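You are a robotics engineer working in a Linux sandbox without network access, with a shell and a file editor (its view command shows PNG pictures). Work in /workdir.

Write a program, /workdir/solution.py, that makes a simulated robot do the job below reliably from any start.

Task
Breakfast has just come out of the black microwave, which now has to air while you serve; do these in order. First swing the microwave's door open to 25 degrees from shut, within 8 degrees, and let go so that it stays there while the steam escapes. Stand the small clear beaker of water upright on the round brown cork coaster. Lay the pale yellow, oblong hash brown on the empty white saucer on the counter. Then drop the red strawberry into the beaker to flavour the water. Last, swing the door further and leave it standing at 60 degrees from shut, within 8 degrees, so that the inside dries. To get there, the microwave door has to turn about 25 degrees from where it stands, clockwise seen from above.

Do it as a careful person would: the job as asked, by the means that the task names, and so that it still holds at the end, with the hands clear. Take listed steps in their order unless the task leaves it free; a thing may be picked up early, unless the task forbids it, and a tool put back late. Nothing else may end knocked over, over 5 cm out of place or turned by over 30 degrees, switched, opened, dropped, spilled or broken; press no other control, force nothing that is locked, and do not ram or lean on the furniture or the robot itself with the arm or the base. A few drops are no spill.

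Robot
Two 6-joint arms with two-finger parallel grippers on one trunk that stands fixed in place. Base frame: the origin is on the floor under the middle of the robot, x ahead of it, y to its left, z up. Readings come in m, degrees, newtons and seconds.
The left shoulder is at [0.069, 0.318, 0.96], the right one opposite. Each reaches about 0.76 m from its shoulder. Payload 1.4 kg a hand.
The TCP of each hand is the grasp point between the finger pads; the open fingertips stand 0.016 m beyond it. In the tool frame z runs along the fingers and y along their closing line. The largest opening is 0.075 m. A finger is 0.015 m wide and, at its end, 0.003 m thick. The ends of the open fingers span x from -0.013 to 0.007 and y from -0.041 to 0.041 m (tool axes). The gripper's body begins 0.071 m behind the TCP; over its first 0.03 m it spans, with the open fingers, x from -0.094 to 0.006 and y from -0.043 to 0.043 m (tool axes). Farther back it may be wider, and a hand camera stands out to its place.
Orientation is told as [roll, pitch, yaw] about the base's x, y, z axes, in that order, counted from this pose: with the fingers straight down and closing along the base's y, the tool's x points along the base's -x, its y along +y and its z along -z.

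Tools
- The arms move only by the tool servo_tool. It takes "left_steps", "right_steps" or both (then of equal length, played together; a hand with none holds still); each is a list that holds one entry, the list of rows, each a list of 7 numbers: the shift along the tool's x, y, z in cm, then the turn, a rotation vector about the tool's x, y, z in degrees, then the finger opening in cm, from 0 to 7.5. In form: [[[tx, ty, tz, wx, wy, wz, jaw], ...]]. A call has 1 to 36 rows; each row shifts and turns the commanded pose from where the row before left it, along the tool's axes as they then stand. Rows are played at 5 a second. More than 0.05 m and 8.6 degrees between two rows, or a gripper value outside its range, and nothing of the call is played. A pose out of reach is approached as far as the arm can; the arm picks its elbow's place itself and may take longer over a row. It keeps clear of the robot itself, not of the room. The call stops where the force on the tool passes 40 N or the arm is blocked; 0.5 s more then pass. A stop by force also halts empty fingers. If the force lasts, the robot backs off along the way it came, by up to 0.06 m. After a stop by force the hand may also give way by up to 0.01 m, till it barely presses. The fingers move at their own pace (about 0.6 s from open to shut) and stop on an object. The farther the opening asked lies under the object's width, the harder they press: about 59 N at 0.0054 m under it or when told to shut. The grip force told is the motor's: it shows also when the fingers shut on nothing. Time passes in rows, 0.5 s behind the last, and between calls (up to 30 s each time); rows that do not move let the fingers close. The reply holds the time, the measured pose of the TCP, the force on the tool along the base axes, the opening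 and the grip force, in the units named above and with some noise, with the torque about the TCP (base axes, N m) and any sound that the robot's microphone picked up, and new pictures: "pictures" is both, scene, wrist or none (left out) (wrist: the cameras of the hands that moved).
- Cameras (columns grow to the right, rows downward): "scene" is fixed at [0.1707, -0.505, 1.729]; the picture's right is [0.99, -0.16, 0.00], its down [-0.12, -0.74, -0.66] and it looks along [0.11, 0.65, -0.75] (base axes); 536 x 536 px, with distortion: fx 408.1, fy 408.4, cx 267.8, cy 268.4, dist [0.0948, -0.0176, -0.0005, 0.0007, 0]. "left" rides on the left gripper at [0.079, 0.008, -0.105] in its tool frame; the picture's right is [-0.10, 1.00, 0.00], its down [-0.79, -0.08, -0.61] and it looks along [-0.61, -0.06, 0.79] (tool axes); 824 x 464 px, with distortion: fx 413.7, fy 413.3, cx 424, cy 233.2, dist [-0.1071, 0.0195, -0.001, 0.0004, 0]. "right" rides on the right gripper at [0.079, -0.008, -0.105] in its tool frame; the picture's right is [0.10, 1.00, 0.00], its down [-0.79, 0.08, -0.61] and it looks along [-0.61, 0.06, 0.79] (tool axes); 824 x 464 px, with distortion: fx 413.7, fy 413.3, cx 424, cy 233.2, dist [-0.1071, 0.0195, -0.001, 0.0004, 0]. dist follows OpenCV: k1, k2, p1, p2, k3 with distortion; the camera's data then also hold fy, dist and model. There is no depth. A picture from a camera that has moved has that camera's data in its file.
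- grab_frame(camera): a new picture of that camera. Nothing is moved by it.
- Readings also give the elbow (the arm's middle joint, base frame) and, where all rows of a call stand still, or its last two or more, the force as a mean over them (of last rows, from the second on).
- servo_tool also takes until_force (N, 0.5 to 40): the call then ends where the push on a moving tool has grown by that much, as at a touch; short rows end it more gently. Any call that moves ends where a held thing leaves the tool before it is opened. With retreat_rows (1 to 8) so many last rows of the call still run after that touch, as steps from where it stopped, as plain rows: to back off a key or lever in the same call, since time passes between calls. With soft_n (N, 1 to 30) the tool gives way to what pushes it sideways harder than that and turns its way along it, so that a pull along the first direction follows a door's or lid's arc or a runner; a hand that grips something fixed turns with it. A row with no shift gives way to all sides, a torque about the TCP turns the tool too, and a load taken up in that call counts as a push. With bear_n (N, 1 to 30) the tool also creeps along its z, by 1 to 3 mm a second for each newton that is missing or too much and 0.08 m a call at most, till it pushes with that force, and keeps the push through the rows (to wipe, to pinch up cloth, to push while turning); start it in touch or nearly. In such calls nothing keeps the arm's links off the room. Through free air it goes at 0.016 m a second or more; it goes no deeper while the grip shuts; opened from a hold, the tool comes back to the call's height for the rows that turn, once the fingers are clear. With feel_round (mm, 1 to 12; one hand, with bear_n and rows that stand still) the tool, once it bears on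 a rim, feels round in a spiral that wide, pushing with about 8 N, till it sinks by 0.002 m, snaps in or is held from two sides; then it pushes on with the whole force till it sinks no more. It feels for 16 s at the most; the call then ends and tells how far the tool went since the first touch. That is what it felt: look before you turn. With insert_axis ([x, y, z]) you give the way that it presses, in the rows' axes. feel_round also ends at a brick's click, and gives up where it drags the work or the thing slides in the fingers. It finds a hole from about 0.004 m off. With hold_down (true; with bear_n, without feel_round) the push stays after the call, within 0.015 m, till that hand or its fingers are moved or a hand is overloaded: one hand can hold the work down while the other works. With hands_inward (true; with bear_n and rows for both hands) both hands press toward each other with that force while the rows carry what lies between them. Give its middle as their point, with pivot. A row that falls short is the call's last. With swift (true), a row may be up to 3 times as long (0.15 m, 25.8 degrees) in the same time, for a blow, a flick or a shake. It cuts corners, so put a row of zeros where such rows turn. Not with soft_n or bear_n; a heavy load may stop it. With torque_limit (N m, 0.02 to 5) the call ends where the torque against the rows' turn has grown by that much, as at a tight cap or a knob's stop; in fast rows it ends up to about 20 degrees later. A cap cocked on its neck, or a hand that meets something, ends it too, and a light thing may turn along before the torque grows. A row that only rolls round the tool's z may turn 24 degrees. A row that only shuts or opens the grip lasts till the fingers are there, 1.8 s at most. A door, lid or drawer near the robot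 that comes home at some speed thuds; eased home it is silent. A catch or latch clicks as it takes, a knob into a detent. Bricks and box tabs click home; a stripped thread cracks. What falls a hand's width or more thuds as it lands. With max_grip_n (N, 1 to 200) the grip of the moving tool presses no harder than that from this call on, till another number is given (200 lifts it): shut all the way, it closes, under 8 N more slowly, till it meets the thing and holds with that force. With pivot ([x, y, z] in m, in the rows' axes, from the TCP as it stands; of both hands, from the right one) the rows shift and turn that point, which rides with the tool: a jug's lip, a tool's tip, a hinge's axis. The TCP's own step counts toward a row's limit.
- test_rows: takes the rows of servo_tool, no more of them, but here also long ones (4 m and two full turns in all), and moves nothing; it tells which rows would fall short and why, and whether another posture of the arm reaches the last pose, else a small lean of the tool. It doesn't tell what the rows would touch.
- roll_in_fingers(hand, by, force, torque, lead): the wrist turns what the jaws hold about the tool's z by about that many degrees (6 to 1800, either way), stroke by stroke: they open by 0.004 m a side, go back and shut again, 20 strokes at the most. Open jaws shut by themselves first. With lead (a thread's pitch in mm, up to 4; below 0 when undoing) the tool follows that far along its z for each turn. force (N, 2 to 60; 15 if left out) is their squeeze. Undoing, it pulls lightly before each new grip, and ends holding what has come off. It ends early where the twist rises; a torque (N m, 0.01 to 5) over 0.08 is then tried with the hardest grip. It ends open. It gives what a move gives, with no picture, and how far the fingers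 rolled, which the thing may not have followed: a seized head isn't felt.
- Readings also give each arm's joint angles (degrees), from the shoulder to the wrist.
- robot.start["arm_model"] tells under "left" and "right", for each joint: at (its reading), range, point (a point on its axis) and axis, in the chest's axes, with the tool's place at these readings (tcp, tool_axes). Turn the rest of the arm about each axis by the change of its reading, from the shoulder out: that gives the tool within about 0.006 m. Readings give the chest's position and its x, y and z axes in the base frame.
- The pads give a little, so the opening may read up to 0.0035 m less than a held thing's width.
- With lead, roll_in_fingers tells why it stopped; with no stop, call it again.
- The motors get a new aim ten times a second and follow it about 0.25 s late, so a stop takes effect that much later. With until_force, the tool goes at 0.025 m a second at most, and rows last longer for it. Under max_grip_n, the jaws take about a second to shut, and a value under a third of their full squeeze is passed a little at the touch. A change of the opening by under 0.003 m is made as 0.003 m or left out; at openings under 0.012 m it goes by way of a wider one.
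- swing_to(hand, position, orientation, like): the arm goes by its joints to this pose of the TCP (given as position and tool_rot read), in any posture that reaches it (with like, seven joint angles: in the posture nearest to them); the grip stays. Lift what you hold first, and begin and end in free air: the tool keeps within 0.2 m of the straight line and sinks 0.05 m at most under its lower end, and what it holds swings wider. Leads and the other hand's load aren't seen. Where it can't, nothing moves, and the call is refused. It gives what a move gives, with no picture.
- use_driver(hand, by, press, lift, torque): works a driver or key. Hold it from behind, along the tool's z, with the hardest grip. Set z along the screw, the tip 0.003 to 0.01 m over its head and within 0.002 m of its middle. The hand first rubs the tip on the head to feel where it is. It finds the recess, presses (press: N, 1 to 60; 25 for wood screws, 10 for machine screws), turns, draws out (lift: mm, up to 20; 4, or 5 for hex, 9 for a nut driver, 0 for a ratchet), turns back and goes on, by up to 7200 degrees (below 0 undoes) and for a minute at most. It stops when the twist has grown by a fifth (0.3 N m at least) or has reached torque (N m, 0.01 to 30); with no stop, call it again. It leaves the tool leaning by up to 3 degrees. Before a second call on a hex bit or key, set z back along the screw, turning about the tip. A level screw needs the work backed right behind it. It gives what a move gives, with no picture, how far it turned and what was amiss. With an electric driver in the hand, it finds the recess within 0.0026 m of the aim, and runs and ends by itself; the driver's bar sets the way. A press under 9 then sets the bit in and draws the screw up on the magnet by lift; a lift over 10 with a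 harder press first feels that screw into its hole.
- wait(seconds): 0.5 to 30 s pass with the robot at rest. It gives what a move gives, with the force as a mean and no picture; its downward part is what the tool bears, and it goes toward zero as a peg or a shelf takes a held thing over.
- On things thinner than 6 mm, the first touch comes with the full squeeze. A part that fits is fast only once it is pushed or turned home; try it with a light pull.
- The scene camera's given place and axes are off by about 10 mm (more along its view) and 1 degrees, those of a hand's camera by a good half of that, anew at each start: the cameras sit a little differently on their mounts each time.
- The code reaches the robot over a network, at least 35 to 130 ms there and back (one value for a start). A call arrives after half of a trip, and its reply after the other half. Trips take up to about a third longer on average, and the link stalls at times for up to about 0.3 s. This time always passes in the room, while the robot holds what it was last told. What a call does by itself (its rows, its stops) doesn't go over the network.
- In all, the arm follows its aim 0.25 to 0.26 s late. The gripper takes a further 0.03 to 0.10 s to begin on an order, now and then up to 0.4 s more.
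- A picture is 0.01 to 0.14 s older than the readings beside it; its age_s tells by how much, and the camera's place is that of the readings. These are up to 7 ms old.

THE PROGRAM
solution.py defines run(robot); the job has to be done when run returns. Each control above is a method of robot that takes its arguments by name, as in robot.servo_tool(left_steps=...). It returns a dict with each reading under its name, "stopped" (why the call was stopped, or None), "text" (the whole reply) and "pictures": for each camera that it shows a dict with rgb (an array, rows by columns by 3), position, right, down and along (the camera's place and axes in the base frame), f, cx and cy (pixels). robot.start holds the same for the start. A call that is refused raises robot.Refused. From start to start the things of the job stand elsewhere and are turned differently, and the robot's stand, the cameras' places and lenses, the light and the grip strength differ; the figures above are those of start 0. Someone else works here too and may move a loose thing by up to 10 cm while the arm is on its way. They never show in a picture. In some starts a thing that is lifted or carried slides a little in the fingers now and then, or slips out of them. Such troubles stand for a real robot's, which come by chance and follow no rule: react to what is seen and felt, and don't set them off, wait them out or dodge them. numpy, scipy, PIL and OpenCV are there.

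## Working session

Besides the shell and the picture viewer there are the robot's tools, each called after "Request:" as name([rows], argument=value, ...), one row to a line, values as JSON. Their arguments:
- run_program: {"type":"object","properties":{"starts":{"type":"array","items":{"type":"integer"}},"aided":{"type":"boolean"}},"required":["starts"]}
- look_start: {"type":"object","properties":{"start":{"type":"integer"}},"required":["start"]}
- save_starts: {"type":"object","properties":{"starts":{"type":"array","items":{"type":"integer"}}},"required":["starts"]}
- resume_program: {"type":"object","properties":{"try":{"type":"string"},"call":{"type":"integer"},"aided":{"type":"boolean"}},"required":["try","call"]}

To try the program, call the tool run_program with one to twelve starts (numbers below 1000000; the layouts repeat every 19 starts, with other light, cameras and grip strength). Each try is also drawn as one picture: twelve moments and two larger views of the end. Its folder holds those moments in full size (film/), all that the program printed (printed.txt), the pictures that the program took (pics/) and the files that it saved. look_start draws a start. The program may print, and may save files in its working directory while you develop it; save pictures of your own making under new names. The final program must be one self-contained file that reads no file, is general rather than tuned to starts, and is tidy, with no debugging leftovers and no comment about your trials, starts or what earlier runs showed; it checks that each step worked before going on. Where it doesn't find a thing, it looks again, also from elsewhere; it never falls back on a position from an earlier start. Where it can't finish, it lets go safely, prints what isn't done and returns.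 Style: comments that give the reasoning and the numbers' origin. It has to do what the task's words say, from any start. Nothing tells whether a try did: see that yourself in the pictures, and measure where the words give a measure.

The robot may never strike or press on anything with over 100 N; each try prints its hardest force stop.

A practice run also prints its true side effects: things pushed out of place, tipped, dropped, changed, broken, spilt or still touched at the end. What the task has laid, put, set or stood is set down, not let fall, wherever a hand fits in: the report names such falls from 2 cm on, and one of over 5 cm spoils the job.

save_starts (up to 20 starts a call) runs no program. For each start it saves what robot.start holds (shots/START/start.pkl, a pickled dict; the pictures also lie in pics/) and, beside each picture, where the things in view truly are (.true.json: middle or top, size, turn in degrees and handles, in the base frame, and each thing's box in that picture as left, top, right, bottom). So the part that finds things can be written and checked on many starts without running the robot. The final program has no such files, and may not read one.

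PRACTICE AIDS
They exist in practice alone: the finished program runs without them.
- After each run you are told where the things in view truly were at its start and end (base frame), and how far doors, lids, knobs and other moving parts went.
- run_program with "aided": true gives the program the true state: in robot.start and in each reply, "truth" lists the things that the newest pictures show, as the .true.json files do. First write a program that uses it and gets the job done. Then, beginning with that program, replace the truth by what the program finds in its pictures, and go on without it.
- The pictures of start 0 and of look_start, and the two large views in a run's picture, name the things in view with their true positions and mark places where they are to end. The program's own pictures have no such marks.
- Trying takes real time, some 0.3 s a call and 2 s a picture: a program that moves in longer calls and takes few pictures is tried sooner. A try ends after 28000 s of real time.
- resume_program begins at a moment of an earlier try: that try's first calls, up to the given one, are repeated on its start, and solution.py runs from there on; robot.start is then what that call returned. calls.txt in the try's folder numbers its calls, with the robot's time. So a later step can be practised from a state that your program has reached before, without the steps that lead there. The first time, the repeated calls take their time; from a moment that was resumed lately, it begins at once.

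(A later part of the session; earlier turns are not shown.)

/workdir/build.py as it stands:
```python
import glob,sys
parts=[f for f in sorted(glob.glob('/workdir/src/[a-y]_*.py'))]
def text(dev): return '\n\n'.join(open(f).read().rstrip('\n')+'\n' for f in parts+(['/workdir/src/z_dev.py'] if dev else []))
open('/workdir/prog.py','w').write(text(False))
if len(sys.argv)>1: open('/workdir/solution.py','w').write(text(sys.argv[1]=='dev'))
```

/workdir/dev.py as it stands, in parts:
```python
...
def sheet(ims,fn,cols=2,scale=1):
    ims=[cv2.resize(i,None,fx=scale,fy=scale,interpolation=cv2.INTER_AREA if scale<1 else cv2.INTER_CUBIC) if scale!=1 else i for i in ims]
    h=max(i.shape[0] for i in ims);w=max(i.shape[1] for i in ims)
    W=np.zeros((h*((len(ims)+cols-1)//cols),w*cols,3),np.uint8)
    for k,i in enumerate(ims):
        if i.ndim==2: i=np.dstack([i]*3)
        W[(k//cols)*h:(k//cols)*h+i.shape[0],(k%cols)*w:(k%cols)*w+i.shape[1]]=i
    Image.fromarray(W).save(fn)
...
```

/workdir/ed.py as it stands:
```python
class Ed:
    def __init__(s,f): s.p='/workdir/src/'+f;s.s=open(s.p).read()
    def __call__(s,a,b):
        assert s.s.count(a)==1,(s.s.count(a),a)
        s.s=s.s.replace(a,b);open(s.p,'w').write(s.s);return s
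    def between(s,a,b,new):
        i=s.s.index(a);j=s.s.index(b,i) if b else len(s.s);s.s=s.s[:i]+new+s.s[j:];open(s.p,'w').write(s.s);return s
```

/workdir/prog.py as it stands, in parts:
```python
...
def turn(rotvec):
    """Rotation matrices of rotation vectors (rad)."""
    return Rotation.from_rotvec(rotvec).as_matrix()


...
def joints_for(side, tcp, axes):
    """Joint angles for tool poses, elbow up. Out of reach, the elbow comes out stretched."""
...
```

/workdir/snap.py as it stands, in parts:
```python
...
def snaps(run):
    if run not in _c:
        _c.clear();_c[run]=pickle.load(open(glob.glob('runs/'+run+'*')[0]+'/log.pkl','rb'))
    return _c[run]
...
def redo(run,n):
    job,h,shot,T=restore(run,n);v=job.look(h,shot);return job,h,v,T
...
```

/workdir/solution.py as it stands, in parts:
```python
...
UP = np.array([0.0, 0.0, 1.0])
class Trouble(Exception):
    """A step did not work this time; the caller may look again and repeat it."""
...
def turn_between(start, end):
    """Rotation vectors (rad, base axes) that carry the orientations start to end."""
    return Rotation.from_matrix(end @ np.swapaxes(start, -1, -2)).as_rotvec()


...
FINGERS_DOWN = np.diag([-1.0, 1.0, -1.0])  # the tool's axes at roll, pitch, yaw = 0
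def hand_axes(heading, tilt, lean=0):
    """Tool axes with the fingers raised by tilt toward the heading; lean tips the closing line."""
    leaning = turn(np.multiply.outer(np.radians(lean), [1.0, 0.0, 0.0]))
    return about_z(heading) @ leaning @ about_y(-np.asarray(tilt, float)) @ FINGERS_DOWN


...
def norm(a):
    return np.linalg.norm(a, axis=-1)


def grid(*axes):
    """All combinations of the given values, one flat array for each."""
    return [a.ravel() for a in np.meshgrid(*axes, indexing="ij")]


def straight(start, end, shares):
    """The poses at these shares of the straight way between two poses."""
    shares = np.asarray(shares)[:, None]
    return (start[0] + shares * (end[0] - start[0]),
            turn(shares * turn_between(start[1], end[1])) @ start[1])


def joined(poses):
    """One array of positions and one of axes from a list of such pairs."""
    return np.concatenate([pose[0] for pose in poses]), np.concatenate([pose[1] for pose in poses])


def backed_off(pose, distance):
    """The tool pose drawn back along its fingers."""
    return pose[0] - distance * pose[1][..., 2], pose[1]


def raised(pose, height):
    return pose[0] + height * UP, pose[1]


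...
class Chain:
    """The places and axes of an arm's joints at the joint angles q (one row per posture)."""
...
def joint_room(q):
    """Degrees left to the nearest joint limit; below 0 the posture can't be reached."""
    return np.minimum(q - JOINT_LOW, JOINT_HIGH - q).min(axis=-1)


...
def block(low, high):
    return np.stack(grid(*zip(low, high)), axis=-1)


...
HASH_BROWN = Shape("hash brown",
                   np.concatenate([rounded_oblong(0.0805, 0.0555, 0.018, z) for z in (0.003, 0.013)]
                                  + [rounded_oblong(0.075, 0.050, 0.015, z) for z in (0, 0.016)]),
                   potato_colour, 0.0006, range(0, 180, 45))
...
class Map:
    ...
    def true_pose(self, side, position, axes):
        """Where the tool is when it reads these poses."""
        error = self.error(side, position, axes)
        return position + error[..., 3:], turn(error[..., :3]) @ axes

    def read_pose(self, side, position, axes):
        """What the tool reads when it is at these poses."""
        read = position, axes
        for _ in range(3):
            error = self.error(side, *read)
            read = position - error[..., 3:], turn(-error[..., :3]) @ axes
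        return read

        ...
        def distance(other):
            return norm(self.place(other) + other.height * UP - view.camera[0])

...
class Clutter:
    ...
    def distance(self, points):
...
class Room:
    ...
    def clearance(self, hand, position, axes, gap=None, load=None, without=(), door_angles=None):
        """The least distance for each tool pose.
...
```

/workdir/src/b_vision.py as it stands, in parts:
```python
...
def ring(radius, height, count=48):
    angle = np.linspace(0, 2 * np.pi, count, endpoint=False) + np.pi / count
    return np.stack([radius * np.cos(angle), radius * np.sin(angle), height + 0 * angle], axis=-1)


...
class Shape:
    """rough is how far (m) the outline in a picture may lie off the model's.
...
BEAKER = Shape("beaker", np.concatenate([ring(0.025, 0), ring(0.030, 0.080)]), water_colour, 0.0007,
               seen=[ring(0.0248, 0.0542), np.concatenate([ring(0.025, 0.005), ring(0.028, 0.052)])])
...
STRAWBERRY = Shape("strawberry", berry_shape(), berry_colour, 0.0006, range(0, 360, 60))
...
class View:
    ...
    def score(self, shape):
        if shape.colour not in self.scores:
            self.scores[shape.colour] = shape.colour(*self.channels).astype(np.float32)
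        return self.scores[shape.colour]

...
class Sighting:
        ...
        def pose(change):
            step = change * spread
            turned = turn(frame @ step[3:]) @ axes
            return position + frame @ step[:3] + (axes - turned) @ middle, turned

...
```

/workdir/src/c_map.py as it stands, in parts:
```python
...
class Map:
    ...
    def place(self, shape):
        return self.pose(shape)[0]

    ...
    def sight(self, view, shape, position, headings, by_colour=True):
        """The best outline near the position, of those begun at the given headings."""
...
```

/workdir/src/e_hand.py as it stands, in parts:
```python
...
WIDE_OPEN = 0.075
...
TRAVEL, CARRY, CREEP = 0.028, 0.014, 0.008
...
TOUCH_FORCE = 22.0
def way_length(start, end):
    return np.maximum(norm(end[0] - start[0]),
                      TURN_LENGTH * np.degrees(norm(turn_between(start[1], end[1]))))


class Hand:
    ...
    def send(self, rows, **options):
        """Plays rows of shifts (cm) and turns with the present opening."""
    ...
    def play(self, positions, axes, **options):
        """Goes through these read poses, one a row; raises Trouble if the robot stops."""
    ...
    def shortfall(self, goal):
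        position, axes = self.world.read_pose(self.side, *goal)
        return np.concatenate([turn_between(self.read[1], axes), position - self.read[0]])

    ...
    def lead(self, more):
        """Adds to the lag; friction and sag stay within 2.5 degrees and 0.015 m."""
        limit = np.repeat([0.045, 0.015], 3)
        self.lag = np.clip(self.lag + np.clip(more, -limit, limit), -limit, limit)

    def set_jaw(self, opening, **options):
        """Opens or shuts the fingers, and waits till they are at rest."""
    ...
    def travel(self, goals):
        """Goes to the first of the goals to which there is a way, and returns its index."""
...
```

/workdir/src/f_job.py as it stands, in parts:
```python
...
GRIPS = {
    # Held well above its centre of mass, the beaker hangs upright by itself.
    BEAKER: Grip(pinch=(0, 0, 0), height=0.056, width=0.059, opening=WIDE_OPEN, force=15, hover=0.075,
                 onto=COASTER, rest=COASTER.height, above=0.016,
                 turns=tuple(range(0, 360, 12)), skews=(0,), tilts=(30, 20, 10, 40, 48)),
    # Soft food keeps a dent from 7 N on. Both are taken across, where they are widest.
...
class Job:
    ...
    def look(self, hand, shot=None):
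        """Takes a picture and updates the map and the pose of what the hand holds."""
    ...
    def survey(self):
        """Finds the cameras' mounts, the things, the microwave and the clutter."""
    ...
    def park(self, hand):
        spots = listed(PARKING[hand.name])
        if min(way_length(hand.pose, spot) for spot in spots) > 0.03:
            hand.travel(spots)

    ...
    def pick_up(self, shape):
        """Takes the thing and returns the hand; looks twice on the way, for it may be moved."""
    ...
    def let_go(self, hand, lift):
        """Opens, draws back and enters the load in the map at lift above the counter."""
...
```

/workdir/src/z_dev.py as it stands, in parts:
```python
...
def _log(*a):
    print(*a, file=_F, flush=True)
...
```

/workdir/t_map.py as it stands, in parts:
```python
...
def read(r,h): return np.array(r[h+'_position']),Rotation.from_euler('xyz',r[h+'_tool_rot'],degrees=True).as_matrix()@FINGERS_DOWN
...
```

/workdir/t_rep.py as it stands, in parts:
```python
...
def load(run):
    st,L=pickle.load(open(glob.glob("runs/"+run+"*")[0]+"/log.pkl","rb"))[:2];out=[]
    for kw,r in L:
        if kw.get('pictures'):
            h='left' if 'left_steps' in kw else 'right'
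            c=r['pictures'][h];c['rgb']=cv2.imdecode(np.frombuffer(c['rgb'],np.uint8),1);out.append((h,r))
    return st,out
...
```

View /workdir/v/a.png

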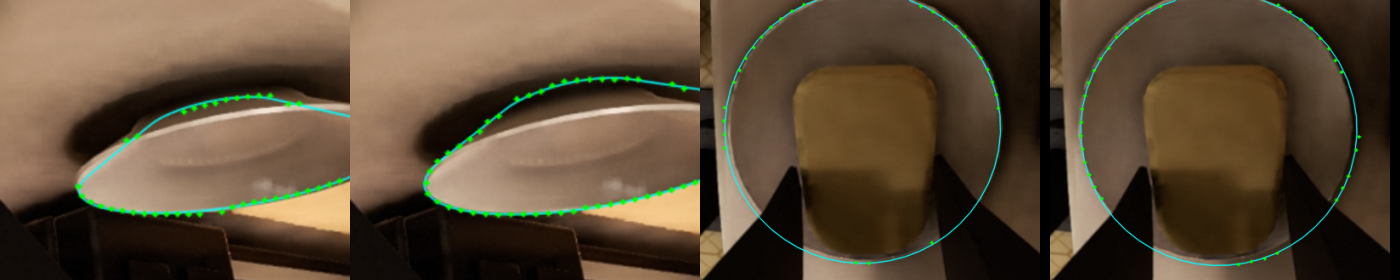

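```bash
cd /workdir && python - <<'E'
from ed import Ed
e=Ed('b_vision.py')
e('''SAUCER = Shape("saucer", np.concatenate([ring(0.030, 0), ring(0.0625, 0.0242)]),
               china_colour, 0.0005)''','''# The saucer's underside merges with its shadow, so only the rim counts.
SAUCER = Shape("saucer", np.concatenate([ring(0.030, 0), ring(0.0625, 0.0242)]), china_colour, 0.0005,
               seen=[ring(0.0625, 0.0242)])''')
e('''        weights = np.array([1, 2, 3, 4, 4, 3, 2, 1]) / 20

        def drop_in(image):''','''
        def drop_in(image, weights):''')
e("drop = drop_in(view.score(self.shape))","drop = drop_in(view.score(self.shape), STEP_WEIGHTS)")
e("drop_in(channel) for","drop_in(channel, SHARP_WEIGHTS) for")
e("class Sighting:\n",'''# Weights of the samples (half a pixel apart) on one side of an edge, the farthest first.
# The second set answers only weakly to the soft edge of a shadow.
STEP_WEIGHTS = np.array([1, 2, 3, 4, 4, 3, 2, 1]) / 20
SHARP_WEIGHTS = np.array([-1, -1, 0, 1, 3, 4, 4, 2]) / 9


class Sighting:
''')
e=Ed('c_map.py')
e("if not thing.fresh and sighting.visible >= 0.35:","# The berry is red in any shade, and so small that clutter has edges to fit it.\n        if not thing.fresh and sighting.visible >= 0.35 and shape is not STRAWBERRY:")
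E
python build.py; python - <<'E'
from snap import *
import prog
V=[]
for n in (2,3,5,6,11,12,14,15,16,20,21,22):
    job,h,v,T=redo('005',n);V.append((job.world,v))
for w in ([1,2,3,4,4,3,2,1],[0,0,0,1,2,3,3,1],[-1,-1,0,1,3,4,4,2],[-1,-1,-.7,0,1,2,3,3]):
  for k in (1,1.6):
    prog.SHARP_WEIGHTS=np.array(w)/np.sum(w)*k;o=[];f=[];rng=np.random.default_rng(0)
    for m,v in V:
        for sh in (SAUCER,BEAKER):
            if m.things[sh].held: continue
            s=m.sight(v,sh,m.place(sh),[0],by_colour=False)
            if s.visible>.35:
                o.append('%s%.2f'%(sh.name[0],s.support))
                for i in range(4):
                    a=rng.uniform(0,6.3);s=m.sight(v,sh,m.place(sh)+.05*np.array([np.cos(a),np.sin(a),0]),[0],by_colour=False)
                    if s.visible>.35: f.append(s.support)
    print(w,k,' '.join(o),'false %.2f %.2f'%(np.mean(f),max(f)))
E
```

```text
[1, 2, 3, 4, 4, 3, 2, 1] 1 s1.00 b0.89 s1.00 b0.86 s0.91 b0.92 s1.00 b0.95 b0.94 b0.95 s0.96 s1.00 b0.97 s0.78 s0.98 s1.00 false 0.29 0.64
[1, 2, 3, 4, 4, 3, 2, 1] 1.6 s1.00 b0.91 s1.00 b0.86 s0.92 b0.95 s1.00 b0.97 b1.00 b0.98 s0.96 s1.00 b0.98 s0.78 s0.98 s1.00 false 0.36 0.72
[0, 0, 0, 1, 2, 3, 3, 1] 1 s1.00 b0.89 s1.00 b0.89 s0.92 b0.95 s0.98 b0.92 b0.94 b0.97 s0.96 s1.00 b0.98 s0.80 s0.98 s1.00 false 0.30 0.67
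[0, 0, 0, 1, 2, 3, 3, 1] 1.6 s1.00 b0.89 s1.00 b0.86 s0.95 b0.97 s0.98 b0.97 b0.94 b0.98 s0.96 s1.00 b0.98 s0.80 s0.98 s1.00 false 0.38 0.66
[-1, -1, 0, 1, 3, 4, 4, 2] 1 s1.00 b0.91 s1.00 b0.89 s0.94 b0.95 s1.00 b0.97 b0.94 b0.98 s0.98 s1.00 b0.98 s0.82 s0.98 s0.98 false 0.32 0.70
[-1, -1, 0, 1, 3, 4, 4, 2] 1.6 s1.00 b0.92 s1.00 b0.92 s0.94 b0.97 s1.00 b0.98 b0.98 b0.98 s0.98 s1.00 b1.00 s0.89 s0.98 s1.00 false 0.41 0.73
[-1, -1, -0.7, 0, 1, 2, 3, 3] 1 s1.00 b0.91 s1.00 b0.86 s0.95 b0.98 s1.00 b0.97 b0.95 b0.98 s1.00 s1.00 b1.00 s0.93 s1.00 s1.00 false 0.36 0.75
[-1, -1, -0.7, 0, 1, 2, 3, 3] 1.6 s1.00 b0.91 s0.98 b0.97 s0.95 b0.98 s1.00 b0.98 b1.00 b0.97 s1.00 s1.00 b1.00 s0.98 s1.00 s1.00 false 0.45 0.78
```

```bash
cd /workdir && sed -i 's|^SHARP_WEIGHTS = .*|SHARP_WEIGHTS = np.array([-3, -3, -2, 0, 3, 6, 9, 9]) / 19|' src/b_vision.py && python build.py; sed -n '/LOOK 18/,/LOOK 21/p' runs/005_start0/log.txt | cut -c1-200; python - <<'E'
from snap import *
ims=[]
for n in (18,19,21):
    job,h,v,T=redo('005',n);print(T['hash brown']['centre'],h.pose[0],T['hash brown'].get('size'),(np.array(T['hash brown']['centre'])-h.pose[0])@h.pose[1])
    ims.append(np.array(v.picture['rgb'])[40:360,260:620])
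sheet(ims,'v/a.png',3,1.2)
E
```

```text
LOOK 18 l lev 0.8508 door 24.8 hash v1.0 s0.79 f1.0 x1[-2, 0]| stra v0.4 s0.96 f0.9 x1[-4, 1]|  
 #79 t132.5 l n1 jaw6.8 [0.4541 0.146  0.8681] err [ 1.  -1.   1.9] F [-3.9, 1.8, -0.8] gap 0.0676 0.0   
 #80 t133.3 l n1 jaw6.8 [0.4545 0.1466 0.8675] err [ 1.4 -0.4  1.3] F [-2.4, 0.4, 0.3] gap 0.0676 0.0   
 #81 t134.1 l n1 jaw6.8 [0.4537 0.1468 0.8669] err [ 0.6 -0.2  0.7] F [-0.6, -0.2, 1.5] gap 0.0676 0.0   
JAW 0 left true [0.4529 0.1541 0.8708] h11 t5 lean-0 z-level 0.0200
 #82 t135.8 l n2 jaw0.0 [0.4528 0.1468 0.8666] err [-0.3 -0.2  0.4] F [-1.4, 0.0, 1.0] gap 0.0565 3.2 {'max_grip_n': 4.5}  
 #83 t136.8 l n2 jaw0.0 [0.4528 0.1468 0.8666] err [-0.3 -0.2  0.4] F [-0.4, 0.2, 1.5] gap 0.0565 3.2 {'max_grip_n': 4.5}  
>> set_down 
 #84 t138.9 l n5 jaw0.0 [0.4531 0.1471 0.8831] err [ 0.3  0.1 -3.5] F [-6.0, 1.3, -2.1] gap 0.0522 8.7   
 #85 t139.6 l n1 jaw0.0 [0.4531 0.1471 0.8831] err [ 0.3  0.1 -3.5] F [-5.4, 1.1, -1.4] gap 0.0522 8.4   
LOOK 19 l lev 0.8508 door 24.8 stra v0.5 s0.94 f0.9 x1[-4, 1]|  HELD hash brown [-3.9 -0.8 35.1] rot [  1. -10.   5.] v0.8 s0.98
 #86 t147.9 l n36 jaw0.0 [0.3971 0.3061 0.921 ] err [-0.1 -2.2 -7.2] F [4.0, -1.6, 0.8] gap 0.0522 8.8   
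 #87 t149.0 l n2 jaw0.0 [0.3973 0.3063 0.9153] err [ 0.1 -2.  -5.4] F [3.5, -1.9, 1.0] gap 0.0522 8.5   
 #88 t149.8 l n1 jaw0.0 [0.3969 0.3064 0.9149] err [-0.4 -0.9 -3.1] F [1.0, -0.7, 0.8] gap 0.0522 8.5   
LOOK 20 l lev 0.8508 door 24.8   HELD hash brown [-6.4 -1.4 38.7] rot [ -4.  -5. -82.] v0.8 s0.79
 #89 t152.0 l n6 jaw0.0 [0.3969 0.3068 0.9183] err [-0.1  1.  -6.4] F [6.9, -1.5, -0.1] gap 0.0522 8.9   
 #90 t152.8 l n1 jaw0.0 [0.3968 0.3068 0.9182] err [-0.1  0.5 -3.3] F [5.0, -0.9, 0.4] gap 0.0522 8.2   
LOOK 21 l lev 0.8508 door 24.8   HELD hash brown [-5.9 -1.3 37.9] rot [ -0.   2. -92.] v0.8 s0.79
[0.453, 0.154, 0.858] [0.4526 0.1531 0.8724] [0.08, 0.054, 0.016] [-0.0017  0.0008  0.0143]
[0.453, 0.153, 0.863] [0.4525 0.1542 0.8873] [0.08, 0.054, 0.016] [-0.0027 -0.0015  0.0242]
[0.399, 0.316, 0.895] [0.3991 0.3112 0.9212] [0.08, 0.054, 0.016] [-0.0047  0.0004  0.0262]
```

View /workdir/v/a.png

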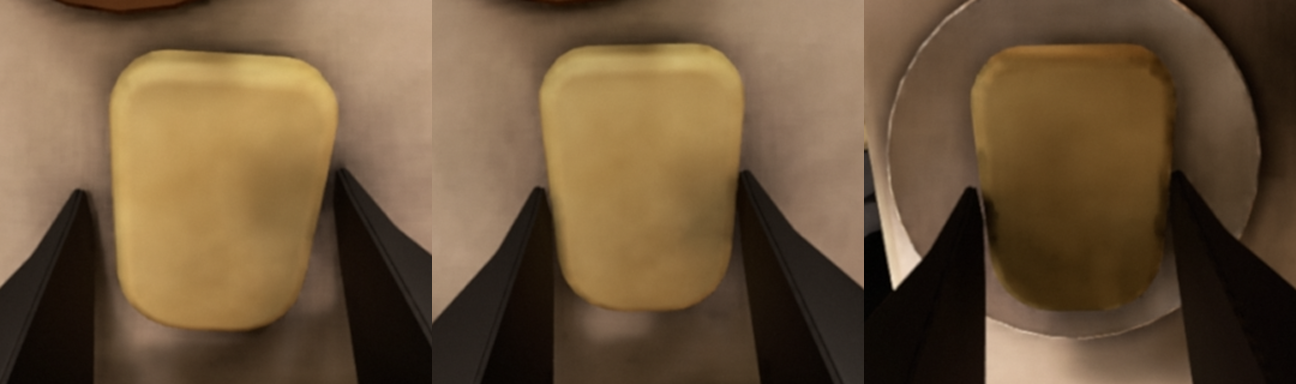

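```bash
cd /workdir && sed -n '/LOOK 12/,/LOOK 15/p' runs/005_start0/log.txt | cut -c1-170; cat build.py; python - <<'E'
from snap import *
st,L,S=snaps('005')
print(L[81][1]['text']);print(L[83][1]['text'])
E
```

```text
LOOK 12 r lev 0.8511 door 24.8 hash v1.0 s0.97 f0.9 x0[-1, 0]| beak v1.0 s0.61 f0.8 x1[-1, 0]|  
JAW 0 right true [ 0.429  -0.0186  0.9066] h12 t30 lean0 z-level 0.0554
 #47 t85.3 r n2 jaw0.0 [ 0.4306 -0.0224  0.9025] err [-0.3 -0.4 -2.5] F [-0.8, -0.2, 1.2] gap 0.0563 13.1 {'max_grip_n': 15}  
 #48 t86.3 r n2 jaw0.0 [ 0.4306 -0.0224  0.9025] err [-0.3 -0.4 -2.5] F [0.2, 1.1, 1.3] gap 0.0563 12.7 {'max_grip_n': 15}  
>> set_down 
 #49 t87.9 r n5 jaw0.0 [ 0.4267 -0.0258  0.9102] err [ -3.9  -3.6 -12.3] F [-4.4, -2.7, -2.9] gap 0.0563 13.4   
 #50 t88.7 r n1 jaw0.0 [ 0.4268 -0.0258  0.9102] err [ -3.8  -3.6 -12.3] F [-3.8, -2.6, -2.2] gap 0.0563 13.3   
LOOK 13 r lev 0.8511 door 24.8 hash v1.0 s1.00 f0.9 x0[-1, 0]|  HELD beaker [26.9  0.3 44.4] rot [-1.  2.  1.] v0.8 s0.59
 #51 t93.5 r n18 jaw0.0 [0.363  0.1144 0.9121] err [-2.  -4.7 -9.5] F [-4.0, -7.5, -4.3] gap 0.0563 12.9   
 #52 t94.3 r n1 jaw0.0 [0.363  0.1144 0.9121] err [-1.  -2.3 -4.8] F [-4.1, -6.8, -2.4] gap 0.0563 13.5   
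LOOK 14 r lev 0.8511 door 25.0 coas v0.6 s1.00 f1.0 x7[-2, -2]| sauc v0.8 s0.75 f0.5 x19[1, 5]| stra v1.0 s1.00 f0.9 x3[-4, 2]|  HELD beaker [25.3  0.5 46.5] rot [-1.  2.
 #53 t96.2 r n3 jaw0.0 [0.3605 0.1197 0.9115] err [-0.3 -1.7 -4.9] F [2.7, 4.4, 2.8] gap 0.0563 13.0   
 #54 t97.2 r n1 jaw0.0 [0.3597 0.1206 0.9136] err [-1.1 -0.8 -2.8] F [2.7, 3.1, 0.0] gap 0.0563 13.0   
 #55 t97.9 r n1 jaw0.0 [0.3608 0.1223 0.9133] err [ 0.   0.9 -3.1] F [1.0, 0.3, -1.3] gap 0.0563 13.0   
 #56 t98.7 r n1 jaw0.0 [0.3607 0.1224 0.9132] err [-0.1  1.  -3.2] F [-1.8, -4.7, -3.3] gap 0.0563 12.5   
 #57 t99.5 r n1 jaw0.0 [0.3602 0.1199 0.914 ] err [-0.6 -1.5 -2.4] F [-1.3, -3.2, -3.8] gap 0.0563 13.0   
 #58 t101.0 r n5 jaw0.0 [0.3612 0.1216 0.9113] err [0.5 0.2 4.4] F [1.5, 2.8, 0.5] gap 0.0563 12.8   
>> let_go 
JAW 0.075 right true [0.3577 0.1213 0.9124] h12 t30 lean-0 z-level 0.0613
 #59 t102.6 r n2 jaw7.5 [0.3614 0.1214 0.9112] err [0.7 0.  4.3] F [0.5, -0.5, -0.5] gap 0.0751 0.0   
 #60 t105.6 r n12 jaw7.5 [0.3277 0.1141 0.9751] err [ 2.6  0.8 -1.3] F [-0.4, -1.2, -1.9] gap 0.0751 0.0   
 #61 t106.6 r n2 jaw7.5 [0.3277 0.1141 0.9753] err [ 2.6  0.8 -1.1] F [1.7, -0.2, -2.0] gap 0.0751 0.1   
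 #62 t107.3 r n1 jaw7.5 [0.3277 0.1142 0.9753] err [ 2.6  0.9 -1.1] F [1.0, -1.3, -2.9] gap 0.0751 0.0   
LOOK 15 r lev 0.8511 door 24.9 coas v0.4 s0.96 f1.0 x0[-1, -1]| sauc v1.0 s0.91 f1.4 x10[0, 2]| stra v1.0 s1.00 f0.9 x0[-5, 2]| beak v1.0 s0.94 f1.1 x1[1, -1]|  
import glob,sys
parts=[f for f in sorted(glob.glob('/workdir/src/[a-y]_*.py'))]
def text(dev): return '\n\n'.join(open(f).read().rstrip('\n')+'\n' for f in parts+(['/workdir/src/z_dev.py'] if dev else []))
open('/workdir/prog.py','w').write(text(False))
if len(sys.argv)>1: open('/workdir/solution.py','w').write(text(sys.argv[1]=='dev'))
time: 135.8
left_position: [0.4528, 0.1468, 0.8666]
left_tool_rot: [-1.3, 2.0, 12.3]
left_force: [-1.4, 0.0, 1.0]
left_mean force: [-1.8, 0.75, 0.74]
left_ft_torque: [0.04, 0.04, 0.0]
left_finger_gap: 0.0565
left_grip_force: 3.2
left_joint angles: [17.5, 47.2, 0.0, 64.4, 69.5, 87.9, 29.8]
left_elbow: [0.2641, 0.236, 1.1391]
right_position: [0.2452, -0.2581, 1.0484]
right_tool_rot: [-0.1, -17.3, 9.6]
right_force: [0.1, 0.5, 0.9]
right_mean force: [0.88, 1.08, 0.64]
right_ft_torque: [0.04, -0.09, -0.08]
right_finger_gap: 0.0751
right_grip_force: 0.1
right_joint angles: [13.0, -21.5, 0.0, 105.5, 78.7, 91.1, 3.2]
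right_elbow: [-0.015, -0.317, 1.206]
left joints allow a turn about the tool's z of: [150.0, -90.0]
chest position: [0.0, -0.0, 0.96]
chest axes: [[1.0, 0.0, 0.0], [0.0, 1.0, 0.0], [0.0, 0.0, 1.0]]
time: 138.9
left_position: [0.4531, 0.1471, 0.8831]
left_tool_rot: [-1.0, 2.4, 12.3]
left_force: [-6.0, 1.3, -2.1]
left_ft_torque: [0.02, -0.03, 0.03]
left_finger_gap: 0.0522
left_grip_force: 8.7
left_joint angles: [17.4, 47.3, 0.0, 60.4, 73.8, 87.9, 29.7]
left_elbow: [0.2641, 0.236, 1.1391]
right_position: [0.2452, -0.2582, 1.0484]
right_tool_rot: [-0.1, -17.3, 9.6]
right_force: [1.3, 1.2, 1.1]
right_ft_torque: [0.0, 0.0, -0.06]
right_finger_gap: 0.0751
right_grip_force: 0.0
right_joint angles: [13.0, -21.5, 0.0, 105.5, 78.7, 91.1, 3.2]
right_elbow: [-0.015, -0.317, 1.206]
left joints allow a turn about the tool's z of: [150.0, -90.0]
chest position: [0.0, -0.0, 0.96]
chest axes: [[1.0, 0.0, 0.0], [0.0, 1.0, 0.0], [0.0, 0.0, 1.0]]
```

```bash
cd /workdir && cat > fric.py <<'E'
import sys,glob
from dev import *
from prog import *
from t_map import read
def series(run,h):
    st,L=pickle.load(open(glob.glob('runs/'+run+'*')[0]+'/log.pkl','rb'))[:2];side=1 if h=='left' else -1
    p,R=read(st,h);out=[]
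    for n,(kw,r) in enumerate(L):
        if h+'_steps' not in kw: continue
        Q=[joints_for(side,p[None],R[None])[0]]
        for row in np.array(kw[h+'_steps'][0]):
            p=p+R@row[:3]/100;R=R@turn(np.radians(row[3:6]));Q.append(joints_for(side,p[None],R[None])[0])
        rp,rR=read(r,h)
        if r['stopped']: p,R=rp,rR;continue
        out.append((n+1,np.array(Q),joints_for(side,rp[None],rR[None])[0],np.delete(r[h+'_joint angles'],2),r[h+'_finger_gap'],r[h+'_grip_force']))
    return out
if __name__=='__main__':
    for h in('right','left'):
        prev=None
        for n,Q,q,qr,gap,gf in series(sys.argv[1],h):
            if prev is not None and abs(Q[-1]-Q[0]).max()>.01 and n>int(sys.argv[2]): print(h[0],n,'dq',(Q[-1]-Q[0]).round(1),'lag',(Q[-1]-q).round(2),'*' if gf>2 else '')
            prev=q
E
python fric.py 005 36 | tr -s ' ' | head -70
```

```text
r 37 dq [ 29.1 42.4 -22.9 -27.9 13. 23.7] lag [ 0.22 0.38 -0.18 -0.74 0.23 0.16] 
r 40 dq [-1. 4.7 0.5 -5.6 -0.3 -0.9] lag [-0.22 0.59 0.42 -0.64 0.01 -0.38] 
r 41 dq [-0.2 0.4 0.2 -0.2 0. -0.3] lag [-0.21 0.41 0.46 -0.55 -0.03 -0.54] 
r 43 dq [-1.5 4.9 0. -5.1 -0.8 -1.5] lag [-0.15 0.58 0.52 -0.68 -0.37 -0.36] 
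r 44 dq [ 0. -0. 0.3 -0.1 -0.3 -0.1] lag [-0.27 0.6 0.61 -0.55 -0.74 -0.44] 
r 45 dq [-0.1 0. 0.1 0.1 -0.4 -0.1] lag [-0.24 0.47 0.68 -0.5 -0.57 -0.18] 
r 49 dq [-0.2 -0.6 -3.2 4.1 -0.6 -0.2] lag [-0.05 -0.3 -0.42 -0.43 -0.1 0.03] *
r 51 dq [ 18.3 18. -29.9 16.4 7.7 16.6] lag [ 0.31 0.08 -0.43 -0.44 0.72 0.42] *
r 53 dq [ 0.7 -0.4 1.1 -1.2 0.5 1.1] lag [ 0.28 -0.23 0.08 -0.61 0.6 0.6 ] *
r 54 dq [ 0.2 -0.2 -0.3 0.1 0.5 0.5] lag [ 0.24 -0.47 0.21 -0.95 0.67 0.41] *
r 55 dq [ 0. -0.2 0.1 -0.3 0.2 -0.1] lag [ 0.14 -0.69 0. -0.51 0.43 0.15] *
r 56 dq [-0.1 -0.2 -0.2 0.3 -0.2 -0.2] lag [ 0.03 -0.99 -0.05 -0.28 0.21 -0.03] *
r 57 dq [-0.1 -0.3 -0.1 0.3 -0.2 -0.2] lag [ 0.06 -1.35 0.32 -1. 0.12 -0.2 ] *
r 58 dq [ 0. -0.2 2.5 -2.3 0. 0. ] lag [ 0.06 -1.34 1.73 -1.86 0.13 -0.27] *
r 60 dq [ 3.3 -4.5 -8.3 14.1 1.4 3.5] lag [ 0.28 -0.68 -0.91 0.63 0.36 0.34] 
r 63 dq [-48.1 -63.5 58. 8.4 -21.3 -41.9] lag [ 0.01 -0.33 0.08 0.67 -0.54 0.09] 
l 64 dq [ 20.4 74.1 -54.3 2.7 -1.1 31.5] lag [ 0.27 0.96 -1.13 0.86 -0.23 0.58] 
l 67 dq [ 0.2 -0.2 4.9 -4.4 -0.8 0.2] lag [ 0.29 -0.04 -0.36 0.09 -0.42 0.26] 
l 68 dq [ 0.1 -0.3 0.3 -0.3 -0.4 -0. ] lag [ 0.3 -0.38 -0.61 0.57 -0.32 0.19] 
l 69 dq [ 0. -0.3 -0.2 0.3 0. -0.1] lag [ 0.33 -0.55 -1. 0.76 -0.3 0.13] 
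l 70 dq [ 0. -0.2 -0.4 0.2 0. -0.1] lag [ 0.34 -0.78 -0.79 0.45 -0.29 0.14] 
l 71 dq [ 0. -0.2 0.1 -0.2 0. -0. ] lag [ 0.41 -0.87 -0.25 0.03 -0.26 0.08] 
l 73 dq [ 0.1 0.1 3.9 -4.1 -0. -0.1] lag [ 0.24 -0.52 -0.33 0.26 -0.27 0.01] 
l 74 dq [-0.1 0.2 0.2 -0.1 0. -0.1] lag [ 0.19 -0.27 -0.48 0.08 -0.24 0.03] 
l 75 dq [-0.1 0.3 -0.1 -0.2 0. -0. ] lag [ 0.16 -0.03 -0.57 -0.02 -0.12 0.04] 
l 76 dq [-0. 0.2 -0.1 -0.1 0.1 0. ] lag [ 0.07 0.13 -0.52 -0.13 -0.15 -0.09] 
l 77 dq [-0.1 0.2 0. -0.1 -0. -0.1] lag [ 0.04 0.4 -0.62 0.13 -0.13 -0.15] 
l 79 dq [-0.1 0.4 -0. -0.1 0.1 -0.3] lag [-0.08 0.69 -0.61 0.2 -0.13 -0.24] 
l 80 dq [-0.1 0.3 -0.1 0.3 0. 0. ] lag [-0.04 0.91 -0.73 0.54 -0.12 -0.24] 
l 81 dq [ 0. 0.2 -0.1 0.3 0. -0. ] lag [-0.03 0.83 -0.48 0.37 -0.09 -0.23] 
l 84 dq [ 0. -0.3 -4.1 4.7 0.1 -0. ] lag [-0.04 0.08 -0.2 0.24 -0.18 -0.22] *
l 86 dq [ -4.7 -27. 36.8 -8.7 17.6 -93.9] lag [-0.09 -0.71 0.17 -0. 0.69 -0.12] *
l 87 dq [ 0. 0.4 1.2 -1.6 -0. 0. ] lag [-0.08 -0.32 0.08 0.1 0.61 -0.11] *
l 89 dq [ 3. -1.7 2.8 -0.8 5.3 -6.8] lag [ 0.33 -1.01 0.18 0.16 0.78 -0.31] *
l 91 dq [-0.4 -0.9 0.2 -0.3 -0.8 -0.2] lag [ 0.01 -1.14 0.27 -0.03 0.05 -0.19] *
```

```bash
cd /workdir && cat > fric2.py <<'E'
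import sys
from fric import *
for run in sys.argv[1:]:
  for h in('left','right'):
    S=series(run,h);s=np.zeros(6);A=[];B=[];M=[]
    for n,Q,q,qr,gap,gf in S:
        for d in np.diff(Q,axis=0): s=np.clip(s+d/.6,-1,1)
        if abs(Q[-1]-Q[0]).max()>2 and gf<2: A.append(s.copy());B.append(Q[-1]-q)
    A=np.array(A);B=np.array(B);o=[]
    for j in range(6):
        X=np.c_[A[:,j],np.ones(len(A))];c=np.linalg.lstsq(X,B[:,j],rcond=None)[0];o.append((*c,np.std(B[:,j]-X@c)))
    o=np.array(o).round(2);print(run,h[0],len(A),'delta',o[:,0],'bias',o[:,1],'res',o[:,2])
E
python fric2.py 004 005
```

```text
004 l 12 delta [0.26 0.34 0.37 0.21 0.42 0.26] bias [ 0.03 -0.08 -0.16  0.   -0.08  0.06] res [0.11 0.16 0.29 0.22 0.14 0.19]
004 r 22 delta [0.27 0.57 0.39 0.4  0.36 0.43] bias [-0.04  0.16 -0.14 -0.01 -0.05 -0.09] res [0.19 0.27 0.22 0.21 0.16 0.2 ]
005 l 14 delta [0.23 0.41 0.32 0.4  0.35 0.35] bias [ 0.02 -0.04 -0.27  0.06 -0.05 -0.01] res [0.11 0.21 0.3  0.33 0.16 0.19]
005 r 11 delta [0.22 0.49 0.4  0.53 0.37 0.36] bias [-0.07  0.06 -0.04 -0.09 -0.11 -0.07] res [0.19 0.12 0.33 0.17 0.11 0.26]
```

```bash
cd /workdir && python - <<'E'
from ed import Ed
e=Ed('e_hand.py')
e('''TOUCH_FORCE = 22.0
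''','''TOUCH_FORCE = 22.0
# Friction stops each joint about this many degrees short of its aim, whichever way it goes.
JOINT_DRAG = np.array([0.22, 0.42, 0.36, 0.38, 0.34, 0.32])
''')
e('''        self.command = self.read  # where the rows so far have put the servo's aim
        self.lag = np.zeros(6)  # turn and shift by which the aim has to lead the reading
''','''        self.wanted = self.read  # what the tool should read after the rows so far
        self.aim = self.read  # where these rows have put the servo's aim, to get it there
        self.drift = np.zeros(6)  # the way (-1 to 1) that each joint has last been going
        self.sag = np.zeros(6)  # degrees by which the aim has to lead, apart from friction
''')
e("            self.command, self.lag = self.read, np.zeros(6)\n","            self.wanted = self.aim = self.read\n            self.drift, self.sag = np.zeros(6), np.zeros(6)\n")
e.between("        positions, axes = positions + self.lag[3:]","    def set_jaw",'''        before = joints_for(self.side, self.wanted[0][None], self.wanted[1][None])
        joints = joints_for(self.side, positions, axes)
        self.wanted = positions[-1], axes[-1]
        for row, change in enumerate(np.diff(joints, axis=0, prepend=before)):
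            self.drift = np.clip(self.drift + change / JOINT_DRAG, -1, 1)
            joints[row] += JOINT_DRAG * self.drift + self.sag
        chain, rows = Chain(self.side, joints), []
        for position, turned in zip(chain.tcp, chain.axes):
            back = self.aim[1].T
            rows.append([*(100 * back @ (position - self.aim[0])),
                         *np.degrees(back @ turn_between(self.aim[1], turned))])
            self.aim = position, turned
        for first in range(0, len(rows), 36):
            stopped = self.send(rows[first:first + 36], **options)["stopped"]
            if stopped:
                raise Trouble(f"the {self.name} arm was stopped: {stopped}")

    def move(self, *waypoints, step=CREEP, **options):
        """Goes straight from each waypoint to the next, easing in and out over two rows."""
        start = self.world.true_pose(self.side, *self.wanted)
        legs = []
        for goal in waypoints:
            count = int(np.ceil(way_length(start, goal) / step)) + 2
            speeds = np.minimum(np.minimum(np.arange(1, count + 1), np.arange(count, 0, -1)), 3)
            legs.append(straight(start, goal, np.cumsum(speeds) / speeds.sum()))
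            start = goal
        self.play(*self.world.read_pose(self.side, *joined(legs)), **options)

    def settle(self, within=0.0015):
        """Leads the soft joints on till the tool reads what it should; for free air only."""
        for _ in range(4):
            if way_length(self.read, self.wanted) < within * 1.5 and norm(self.read[0] - self.wanted[0]) < within:
                return
            wanted, read = joints_for(self.side, *map(np.array, zip(self.wanted, self.read)))
            missing = wanted - read
            self.drift = np.clip(self.drift + 1.5 * missing / JOINT_DRAG, -1, 1)
            # No load here bends a joint by 1.5 degrees: more than that would mean a touch.
            self.sag = np.clip(self.sag + 0.6 * missing, -1.5, 1.5)
            self.play(self.wanted[0][None], self.wanted[1][None])

''')
e("                self.lead(0.5 * self.shortfall(goal))\n","")
e=Ed('f_job.py')
e("hand.settle(backed_off(on_handle, 0.025), within=0.002)","hand.settle(0.002)")
e('''                if way_length(hand.pose, goal) > 0.008:
                    hand.move(goal, until_force=TOUCH_FORCE)
                hand.settle(goal, within=0.001 if back else 0.0015)''','''                hand.move(goal, until_force=TOUCH_FORCE)
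                hand.settle()''')
e("hand.settle(raised(release, 0.008))","hand.settle()")
e=Ed('z_dev.py')
e("((p - hand.command[0] + hand.lag[3:]) * 1000).round(1)","((p - hand.wanted[0]) * 1000).round(1), '%.1f' % np.degrees(norm(turn_between(hand.wanted[1], Rotation.from_euler('xyz', r[h + '_tool_rot'], degrees=True).as_matrix() @ FINGERS_DOWN)))")
E
cat > exp/touch.py <<'E'


def _run(robot):
    job = Job(robot); job.survey(); m = job.world
    for hand in job.hands:
        job.park(hand.other)
        x, y = grid(np.arange(.36, .5, .01), np.arange(0.0, .3, .01) if hand.side > 0 else np.arange(-.2, .1, .01))
        P = np.c_[x, y, m.level + .022 + 0 * x]; R = hand_axes(0 * x, 8 + 0 * x)
        c = job.room.clearance(hand, P + .03 * UP, R, gap=.068); c2 = job.room.distance(P, [], m.door_angle)[0]
        k = np.argmax(np.minimum(c, .02) + np.minimum(c2, .08) - (joint_room(hand.joints(P, R)) < 5)); pose = P[k], R[k]
        hand.travel([raised(pose, .04)]); hand.set_jaw(.068); job.look(hand); hand.move(raised(pose, .015)); hand.settle(); job.look(hand)
        tips = block([-0.005, -.034, 0.016], [0.007, .034, 0.016]); out = []
        for dz in (.006, .002, -.002, -.005, -.008, -.011, -.014, -.018):
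            hand.move(raised(pose, dz), step=.004)
            p, A = hand.pose; out.append(((tips @ A.T + p)[:, 2].min() - m.level) * 1000)
        job.look(hand); p, A = hand.pose
        _log('TOUCH', hand.name, np.round(out, 1), 'after look %.1f' % (((tips @ A.T + p)[:, 2].min() - m.level) * 1000), 'level', m.level)
        hand.move(raised(pose, .05)); hand.set_jaw(WIDE_OPEN); job.park(hand)
    GRIPS[HASH_BROWN].skews = (0,)
    for force in (4.5, 6):
        GRIPS[HASH_BROWN].force = force
        try: hand = job.pick_up(HASH_BROWN)
        except Trouble: continue
        pose = hand.pose
        def rel(): _log('REL', force, ((np.array(_T['hash brown']['centre']) - hand.pose[0]) @ hand.pose[1] * 1000).round(1), 'gap', hand.gap)
        job.look(hand); rel()
        hand.move(raised(pose, .02)); job.look(hand); rel()
        hand.move(raised(pose, .03)); job.look(hand); rel()
        hand.move(raised(pose, .0)); job.let_go(hand, 0); job.look(hand)
E
python build.py dev; cat exp/touch.py >> solution.py
```

```text
(no output)
```

Request:
run_program(starts=[0,2,7], aided=true)

```text
start 0: the program ran to its end; ended at 141 s after 92 calls; force stops 0; side effects: none; picture: runs/006_start0/film.png
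truly, at the start (base frame, m): microwave door middle [0.493, 0.626, 1.006], turned to -0.0 degrees (shut 0.0, open 100.0); water beaker middle [0.429, -0.019, 0.89], turned -106.0 degrees; cork coaster middle [0.36, 0.124, 0.853], turned -176.0 degrees; hash brown middle [0.453, 0.154, 0.858], turned 3.0 degrees; side saucer middle [0.397, 0.317, 0.863], turned -88.0 degrees; strawberry middle [0.53, -0.042, 0.865], turned 39.0 degrees; funnel middle [0.611, -0.273, 0.97], turned -90.0 degrees; toothpick canister middle [0.385, 0.865, 0.925], turned -90.0 degrees; microwave stop button middle [0.477, 0.399, 0.901], slid to -0.0 (shut 0.0, open 0.002); microwave start button middle [0.477, 0.355, 0.901], slid to -0.0 (shut 0.0, open 0.002); microwave time dial middle [0.468, 0.377, 1.012], turned to 0.0 degrees (shut 0.0, open 330.0); serving board middle [0.689, -0.184, 0.97], turned -90.0 degrees; serving board middle [0.689, -0.152, 0.963], turned -90.0 degrees; jute shopping bag middle [0.414, -0.68, 0.805], turned -90.0 degrees; board rack middle [0.689, -0.104, 0.915], turned -90.0 degrees; serving board middle [0.689, -0.12, 0.985], turned -90.0 degrees
truly, at the end (base frame, m): microwave door middle [0.493, 0.626, 1.006], turned to -0.0 degrees (shut 0.0, open 100.0); water beaker middle [0.429, -0.019, 0.89], turned -106.0 degrees; cork coaster middle [0.36, 0.124, 0.853], turned -176.0 degrees; hash brown middle [0.485, 0.244, 0.858], turned 3.0 degrees; side saucer middle [0.397, 0.317, 0.863], turned -88.0 degrees; strawberry middle [0.53, -0.042, 0.865], turned 39.0 degrees; stone coaster middle [0.567, 0.067, 0.888], turned -90.0 degrees; stone coaster middle [0.567, 0.065, 0.91], turned -90.0 degrees; stone coaster middle [0.568, 0.065, 0.899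], turned -90.0 degrees; stone coaster middle [0.567, 0.067, 0.877], turned -90.0 degrees; stone coaster middle [0.568, 0.064, 0.866], turned -90.0 degrees; stone coaster middle [0.57, 0.064, 0.855], turned -90.0 degrees; microwave start button middle [0.477, 0.355, 0.901], slid to -0.0 (shut 0.0, open 0.002); saucer middle [0.629, 0.22, 0.863], turned -80.0 degrees; coffee dripper middle [0.634, 0.218, 0.946], turned -20.0 degrees; microwave stop button middle [0.477, 0.399, 0.901], slid to -0.0 (shut 0.0, open 0.002)
truly, parts that move: microwave door turns from 0 (shut) to 100 (open) degrees: -0 at the start, -0 to -0 on the way, -0 at the end; microwave stop button slides from 0 (shut) to 2 (open) mm: -0 at the start, -0 to -0 on the way, -0 at the end; microwave start button slides from 0 (shut) to 2 (open) mm: -0 at the start, -0 to -0 on the way, -0 at the end; microwave time dial turns from 0 (shut) to 330 (open) degrees: 0 at the start, 0 to 0 on the way, 0 at the end

start 2: the program ran to its end; ended at 156 s after 101 calls; force stops 0; side effects: none; picture: runs/006_start2/film.png
truly, at the start (base frame, m): microwave door middle [0.493, 0.626, 1.006], turned to 0.0 degrees (shut 0.0, open 100.0); water beaker middle [0.392, -0.06, 0.89], turned 65.0 degrees; cork coaster middle [0.379, 0.105, 0.853], turned -119.0 degrees; hash brown middle [0.494, 0.18, 0.858], turned -90.0 degrees; side saucer middle [0.389, 0.25, 0.863], turned -90.0 degrees; strawberry middle [0.487, 0.009, 0.865], turned -58.0 degrees; microwave start button middle [0.477, 0.355, 0.901], slid to -0.0 (shut 0.0, open 0.002); microwave time dial middle [0.468, 0.377, 1.012], turned to 0.0 degrees (shut 0.0, open 330.0); funnel middle [0.612, -0.273, 0.97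], turned -90.0 degrees; saucer middle [0.629, 0.22, 0.863], turned -80.0 degrees; stone coaster middle [0.568, 0.067, 0.888], turned -90.0 degrees; stone coaster middle [0.568, 0.067, 0.877], turned -90.0 degrees; stone coaster middle [0.569, 0.065, 0.899], turned -90.0 degrees; stone coaster middle [0.568, 0.065, 0.91], turned -90.0 degrees; stone coaster middle [0.569, 0.064, 0.866], turned -90.0 degrees; stone coaster middle [0.571, 0.064, 0.855], turned -90.0 degrees
truly, at the end (base frame, m): microwave door middle [0.493, 0.626, 1.006], turned to 0.0 degrees (shut 0.0, open 100.0); water beaker middle [0.392, -0.06, 0.89], turned 65.0 degrees; cork coaster middle [0.379, 0.105, 0.853], turned -119.0 degrees; hash brown middle [0.495, 0.181, 0.858], turned -89.0 degrees; side saucer middle [0.389, 0.25, 0.863], turned -90.0 degrees; strawberry middle [0.487, 0.009, 0.865], turned -58.0 degrees; stone coaster middle [0.568, 0.065, 0.91], turned -90.0 degrees; stone coaster middle [0.568, 0.067, 0.888], turned -90.0 degrees; stone coaster middle [0.569, 0.065, 0.899], turned -90.0 degrees; stone coaster middle [0.568, 0.067, 0.877], turned -90.0 degrees; stone coaster middle [0.569, 0.064, 0.866], turned -90.0 degrees; stone coaster middle [0.571, 0.064, 0.855], turned -90.0 degrees; saucer middle [0.629, 0.22, 0.863], turned -80.0 degrees; coffee dripper middle [0.634, 0.218, 0.946], turned -20.0 degrees; microwave start button middle [0.477, 0.355, 0.901], slid to -0.0 (shut 0.0, open 0.002); microwave stop button middle [0.477, 0.399, 0.901], slid to -0.0 (shut 0.0, open 0.002)
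truly, parts that move: microwave door turns from 0 (shut) to 100 (open) degrees: 0 at the start, 0 to 0 on the way, 0 at the end; microwave start button slides from 0 (shut) to 2 (open) mm: -0 at the start, -0 to -0 on the way, -0 at the end; microwave time dial turns from 0 (shut) to 330 (open) degrees: 0 at the start, 0 to 0 on the way, 0 at the end; microwave stop button slides from 0 (shut) to 2 (open) mm: -0 at the start, -0 to -0 on the way, -0 at the end

start 7: the program ran to its end; ended at 174 s after 107 calls; force stops 0; side effects: none; picture: runs/006_start7/film.png
truly, at the start (base frame, m): microwave door middle [0.493, 0.626, 1.006], turned to 0.0 degrees (shut 0.0, open 100.0); water beaker middle [0.473, -0.03, 0.89], turned 78.0 degrees; cork coaster middle [0.376, 0.162, 0.853], turned -179.0 degrees; hash brown middle [0.513, 0.189, 0.858], turned 85.0 degrees; side saucer middle [0.395, 0.318, 0.863], turned -108.0 degrees; strawberry middle [0.505, 0.082, 0.865], turned 34.0 degrees; microwave start button middle [0.477, 0.355, 0.901], slid to -0.0 (shut 0.0, open 0.002); microwave stop button middle [0.477, 0.399, 0.901], slid to -0.0 (shut 0.0, open 0.002); microwave time dial middle [0.468, 0.377, 1.012], turned to 0.0 degrees (shut 0.0, open 330.0); funnel middle [0.658, -0.273, 0.97], turned -90.0 degrees; saucer middle [0.675, 0.22, 0.863], turned -80.0 degrees; stone coaster middle [0.614, 0.067, 0.888], turned -90.0 degrees; stone coaster middle [0.614, 0.067, 0.877], turned -90.0 degrees; stone coaster middle [0.614, 0.065, 0.91], turned -90.0 degrees; stone coaster middle [0.615, 0.065, 0.899], turned -90.0 degrees; stone coaster middle [0.615, 0.064, 0.866], turned -90.0 degrees
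truly, at the end (base frame, m): microwave door middle [0.493, 0.626, 1.006], turned to 0.0 degrees (shut 0.0, open 100.0); water beaker middle [0.473, -0.03, 0.89], turned 78.0 degrees; cork coaster middle [0.376, 0.162, 0.853], turned -179.0 degrees; hash brown middle [0.511, 0.189, 0.858], turned 85.0 degrees; side saucer middle [0.395, 0.318, 0.863], turned -108.0 degrees; strawberry middle [0.505, 0.082, 0.865], turned 34.0 degrees; stone coaster middle [0.614, 0.065, 0.91], turned -90.0 degrees; stone coaster middle [0.614, 0.067, 0.888], turned -90.0 degrees; stone coaster middle [0.615, 0.065, 0.899], turned -90.0 degrees; stone coaster middle [0.614, 0.067, 0.877], turned -90.0 degrees; stone coaster middle [0.615, 0.064, 0.866], turned -90.0 degrees; stone coaster middle [0.617, 0.064, 0.855], turned -90.0 degrees; microwave start button middle [0.477, 0.355, 0.901], slid to -0.0 (shut 0.0, open 0.002); saucer middle [0.675, 0.22, 0.863], turned -80.0 degrees; coffee dripper middle [0.68, 0.218, 0.946], turned -20.0 degrees; microwave time dial middle [0.468, 0.377, 1.012], turned to 0.0 degrees (shut 0.0, open 330.0)
truly, parts that move: microwave door turns from 0 (shut) to 100 (open) degrees: 0 at the start, 0 to 0 on the way, 0 at the end; microwave start button slides from 0 (shut) to 2 (open) mm: -0 at the start, -0 to -0 on the way, -0 at the end; microwave stop button slides from 0 (shut) to 2 (open) mm: -0 at the start, -0 to -0 on the way, -0 at the end; microwave time dial turns from 0 (shut) to 330 (open) degrees: 0 at the start, 0 to 0 on the way, 0 at the end
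```

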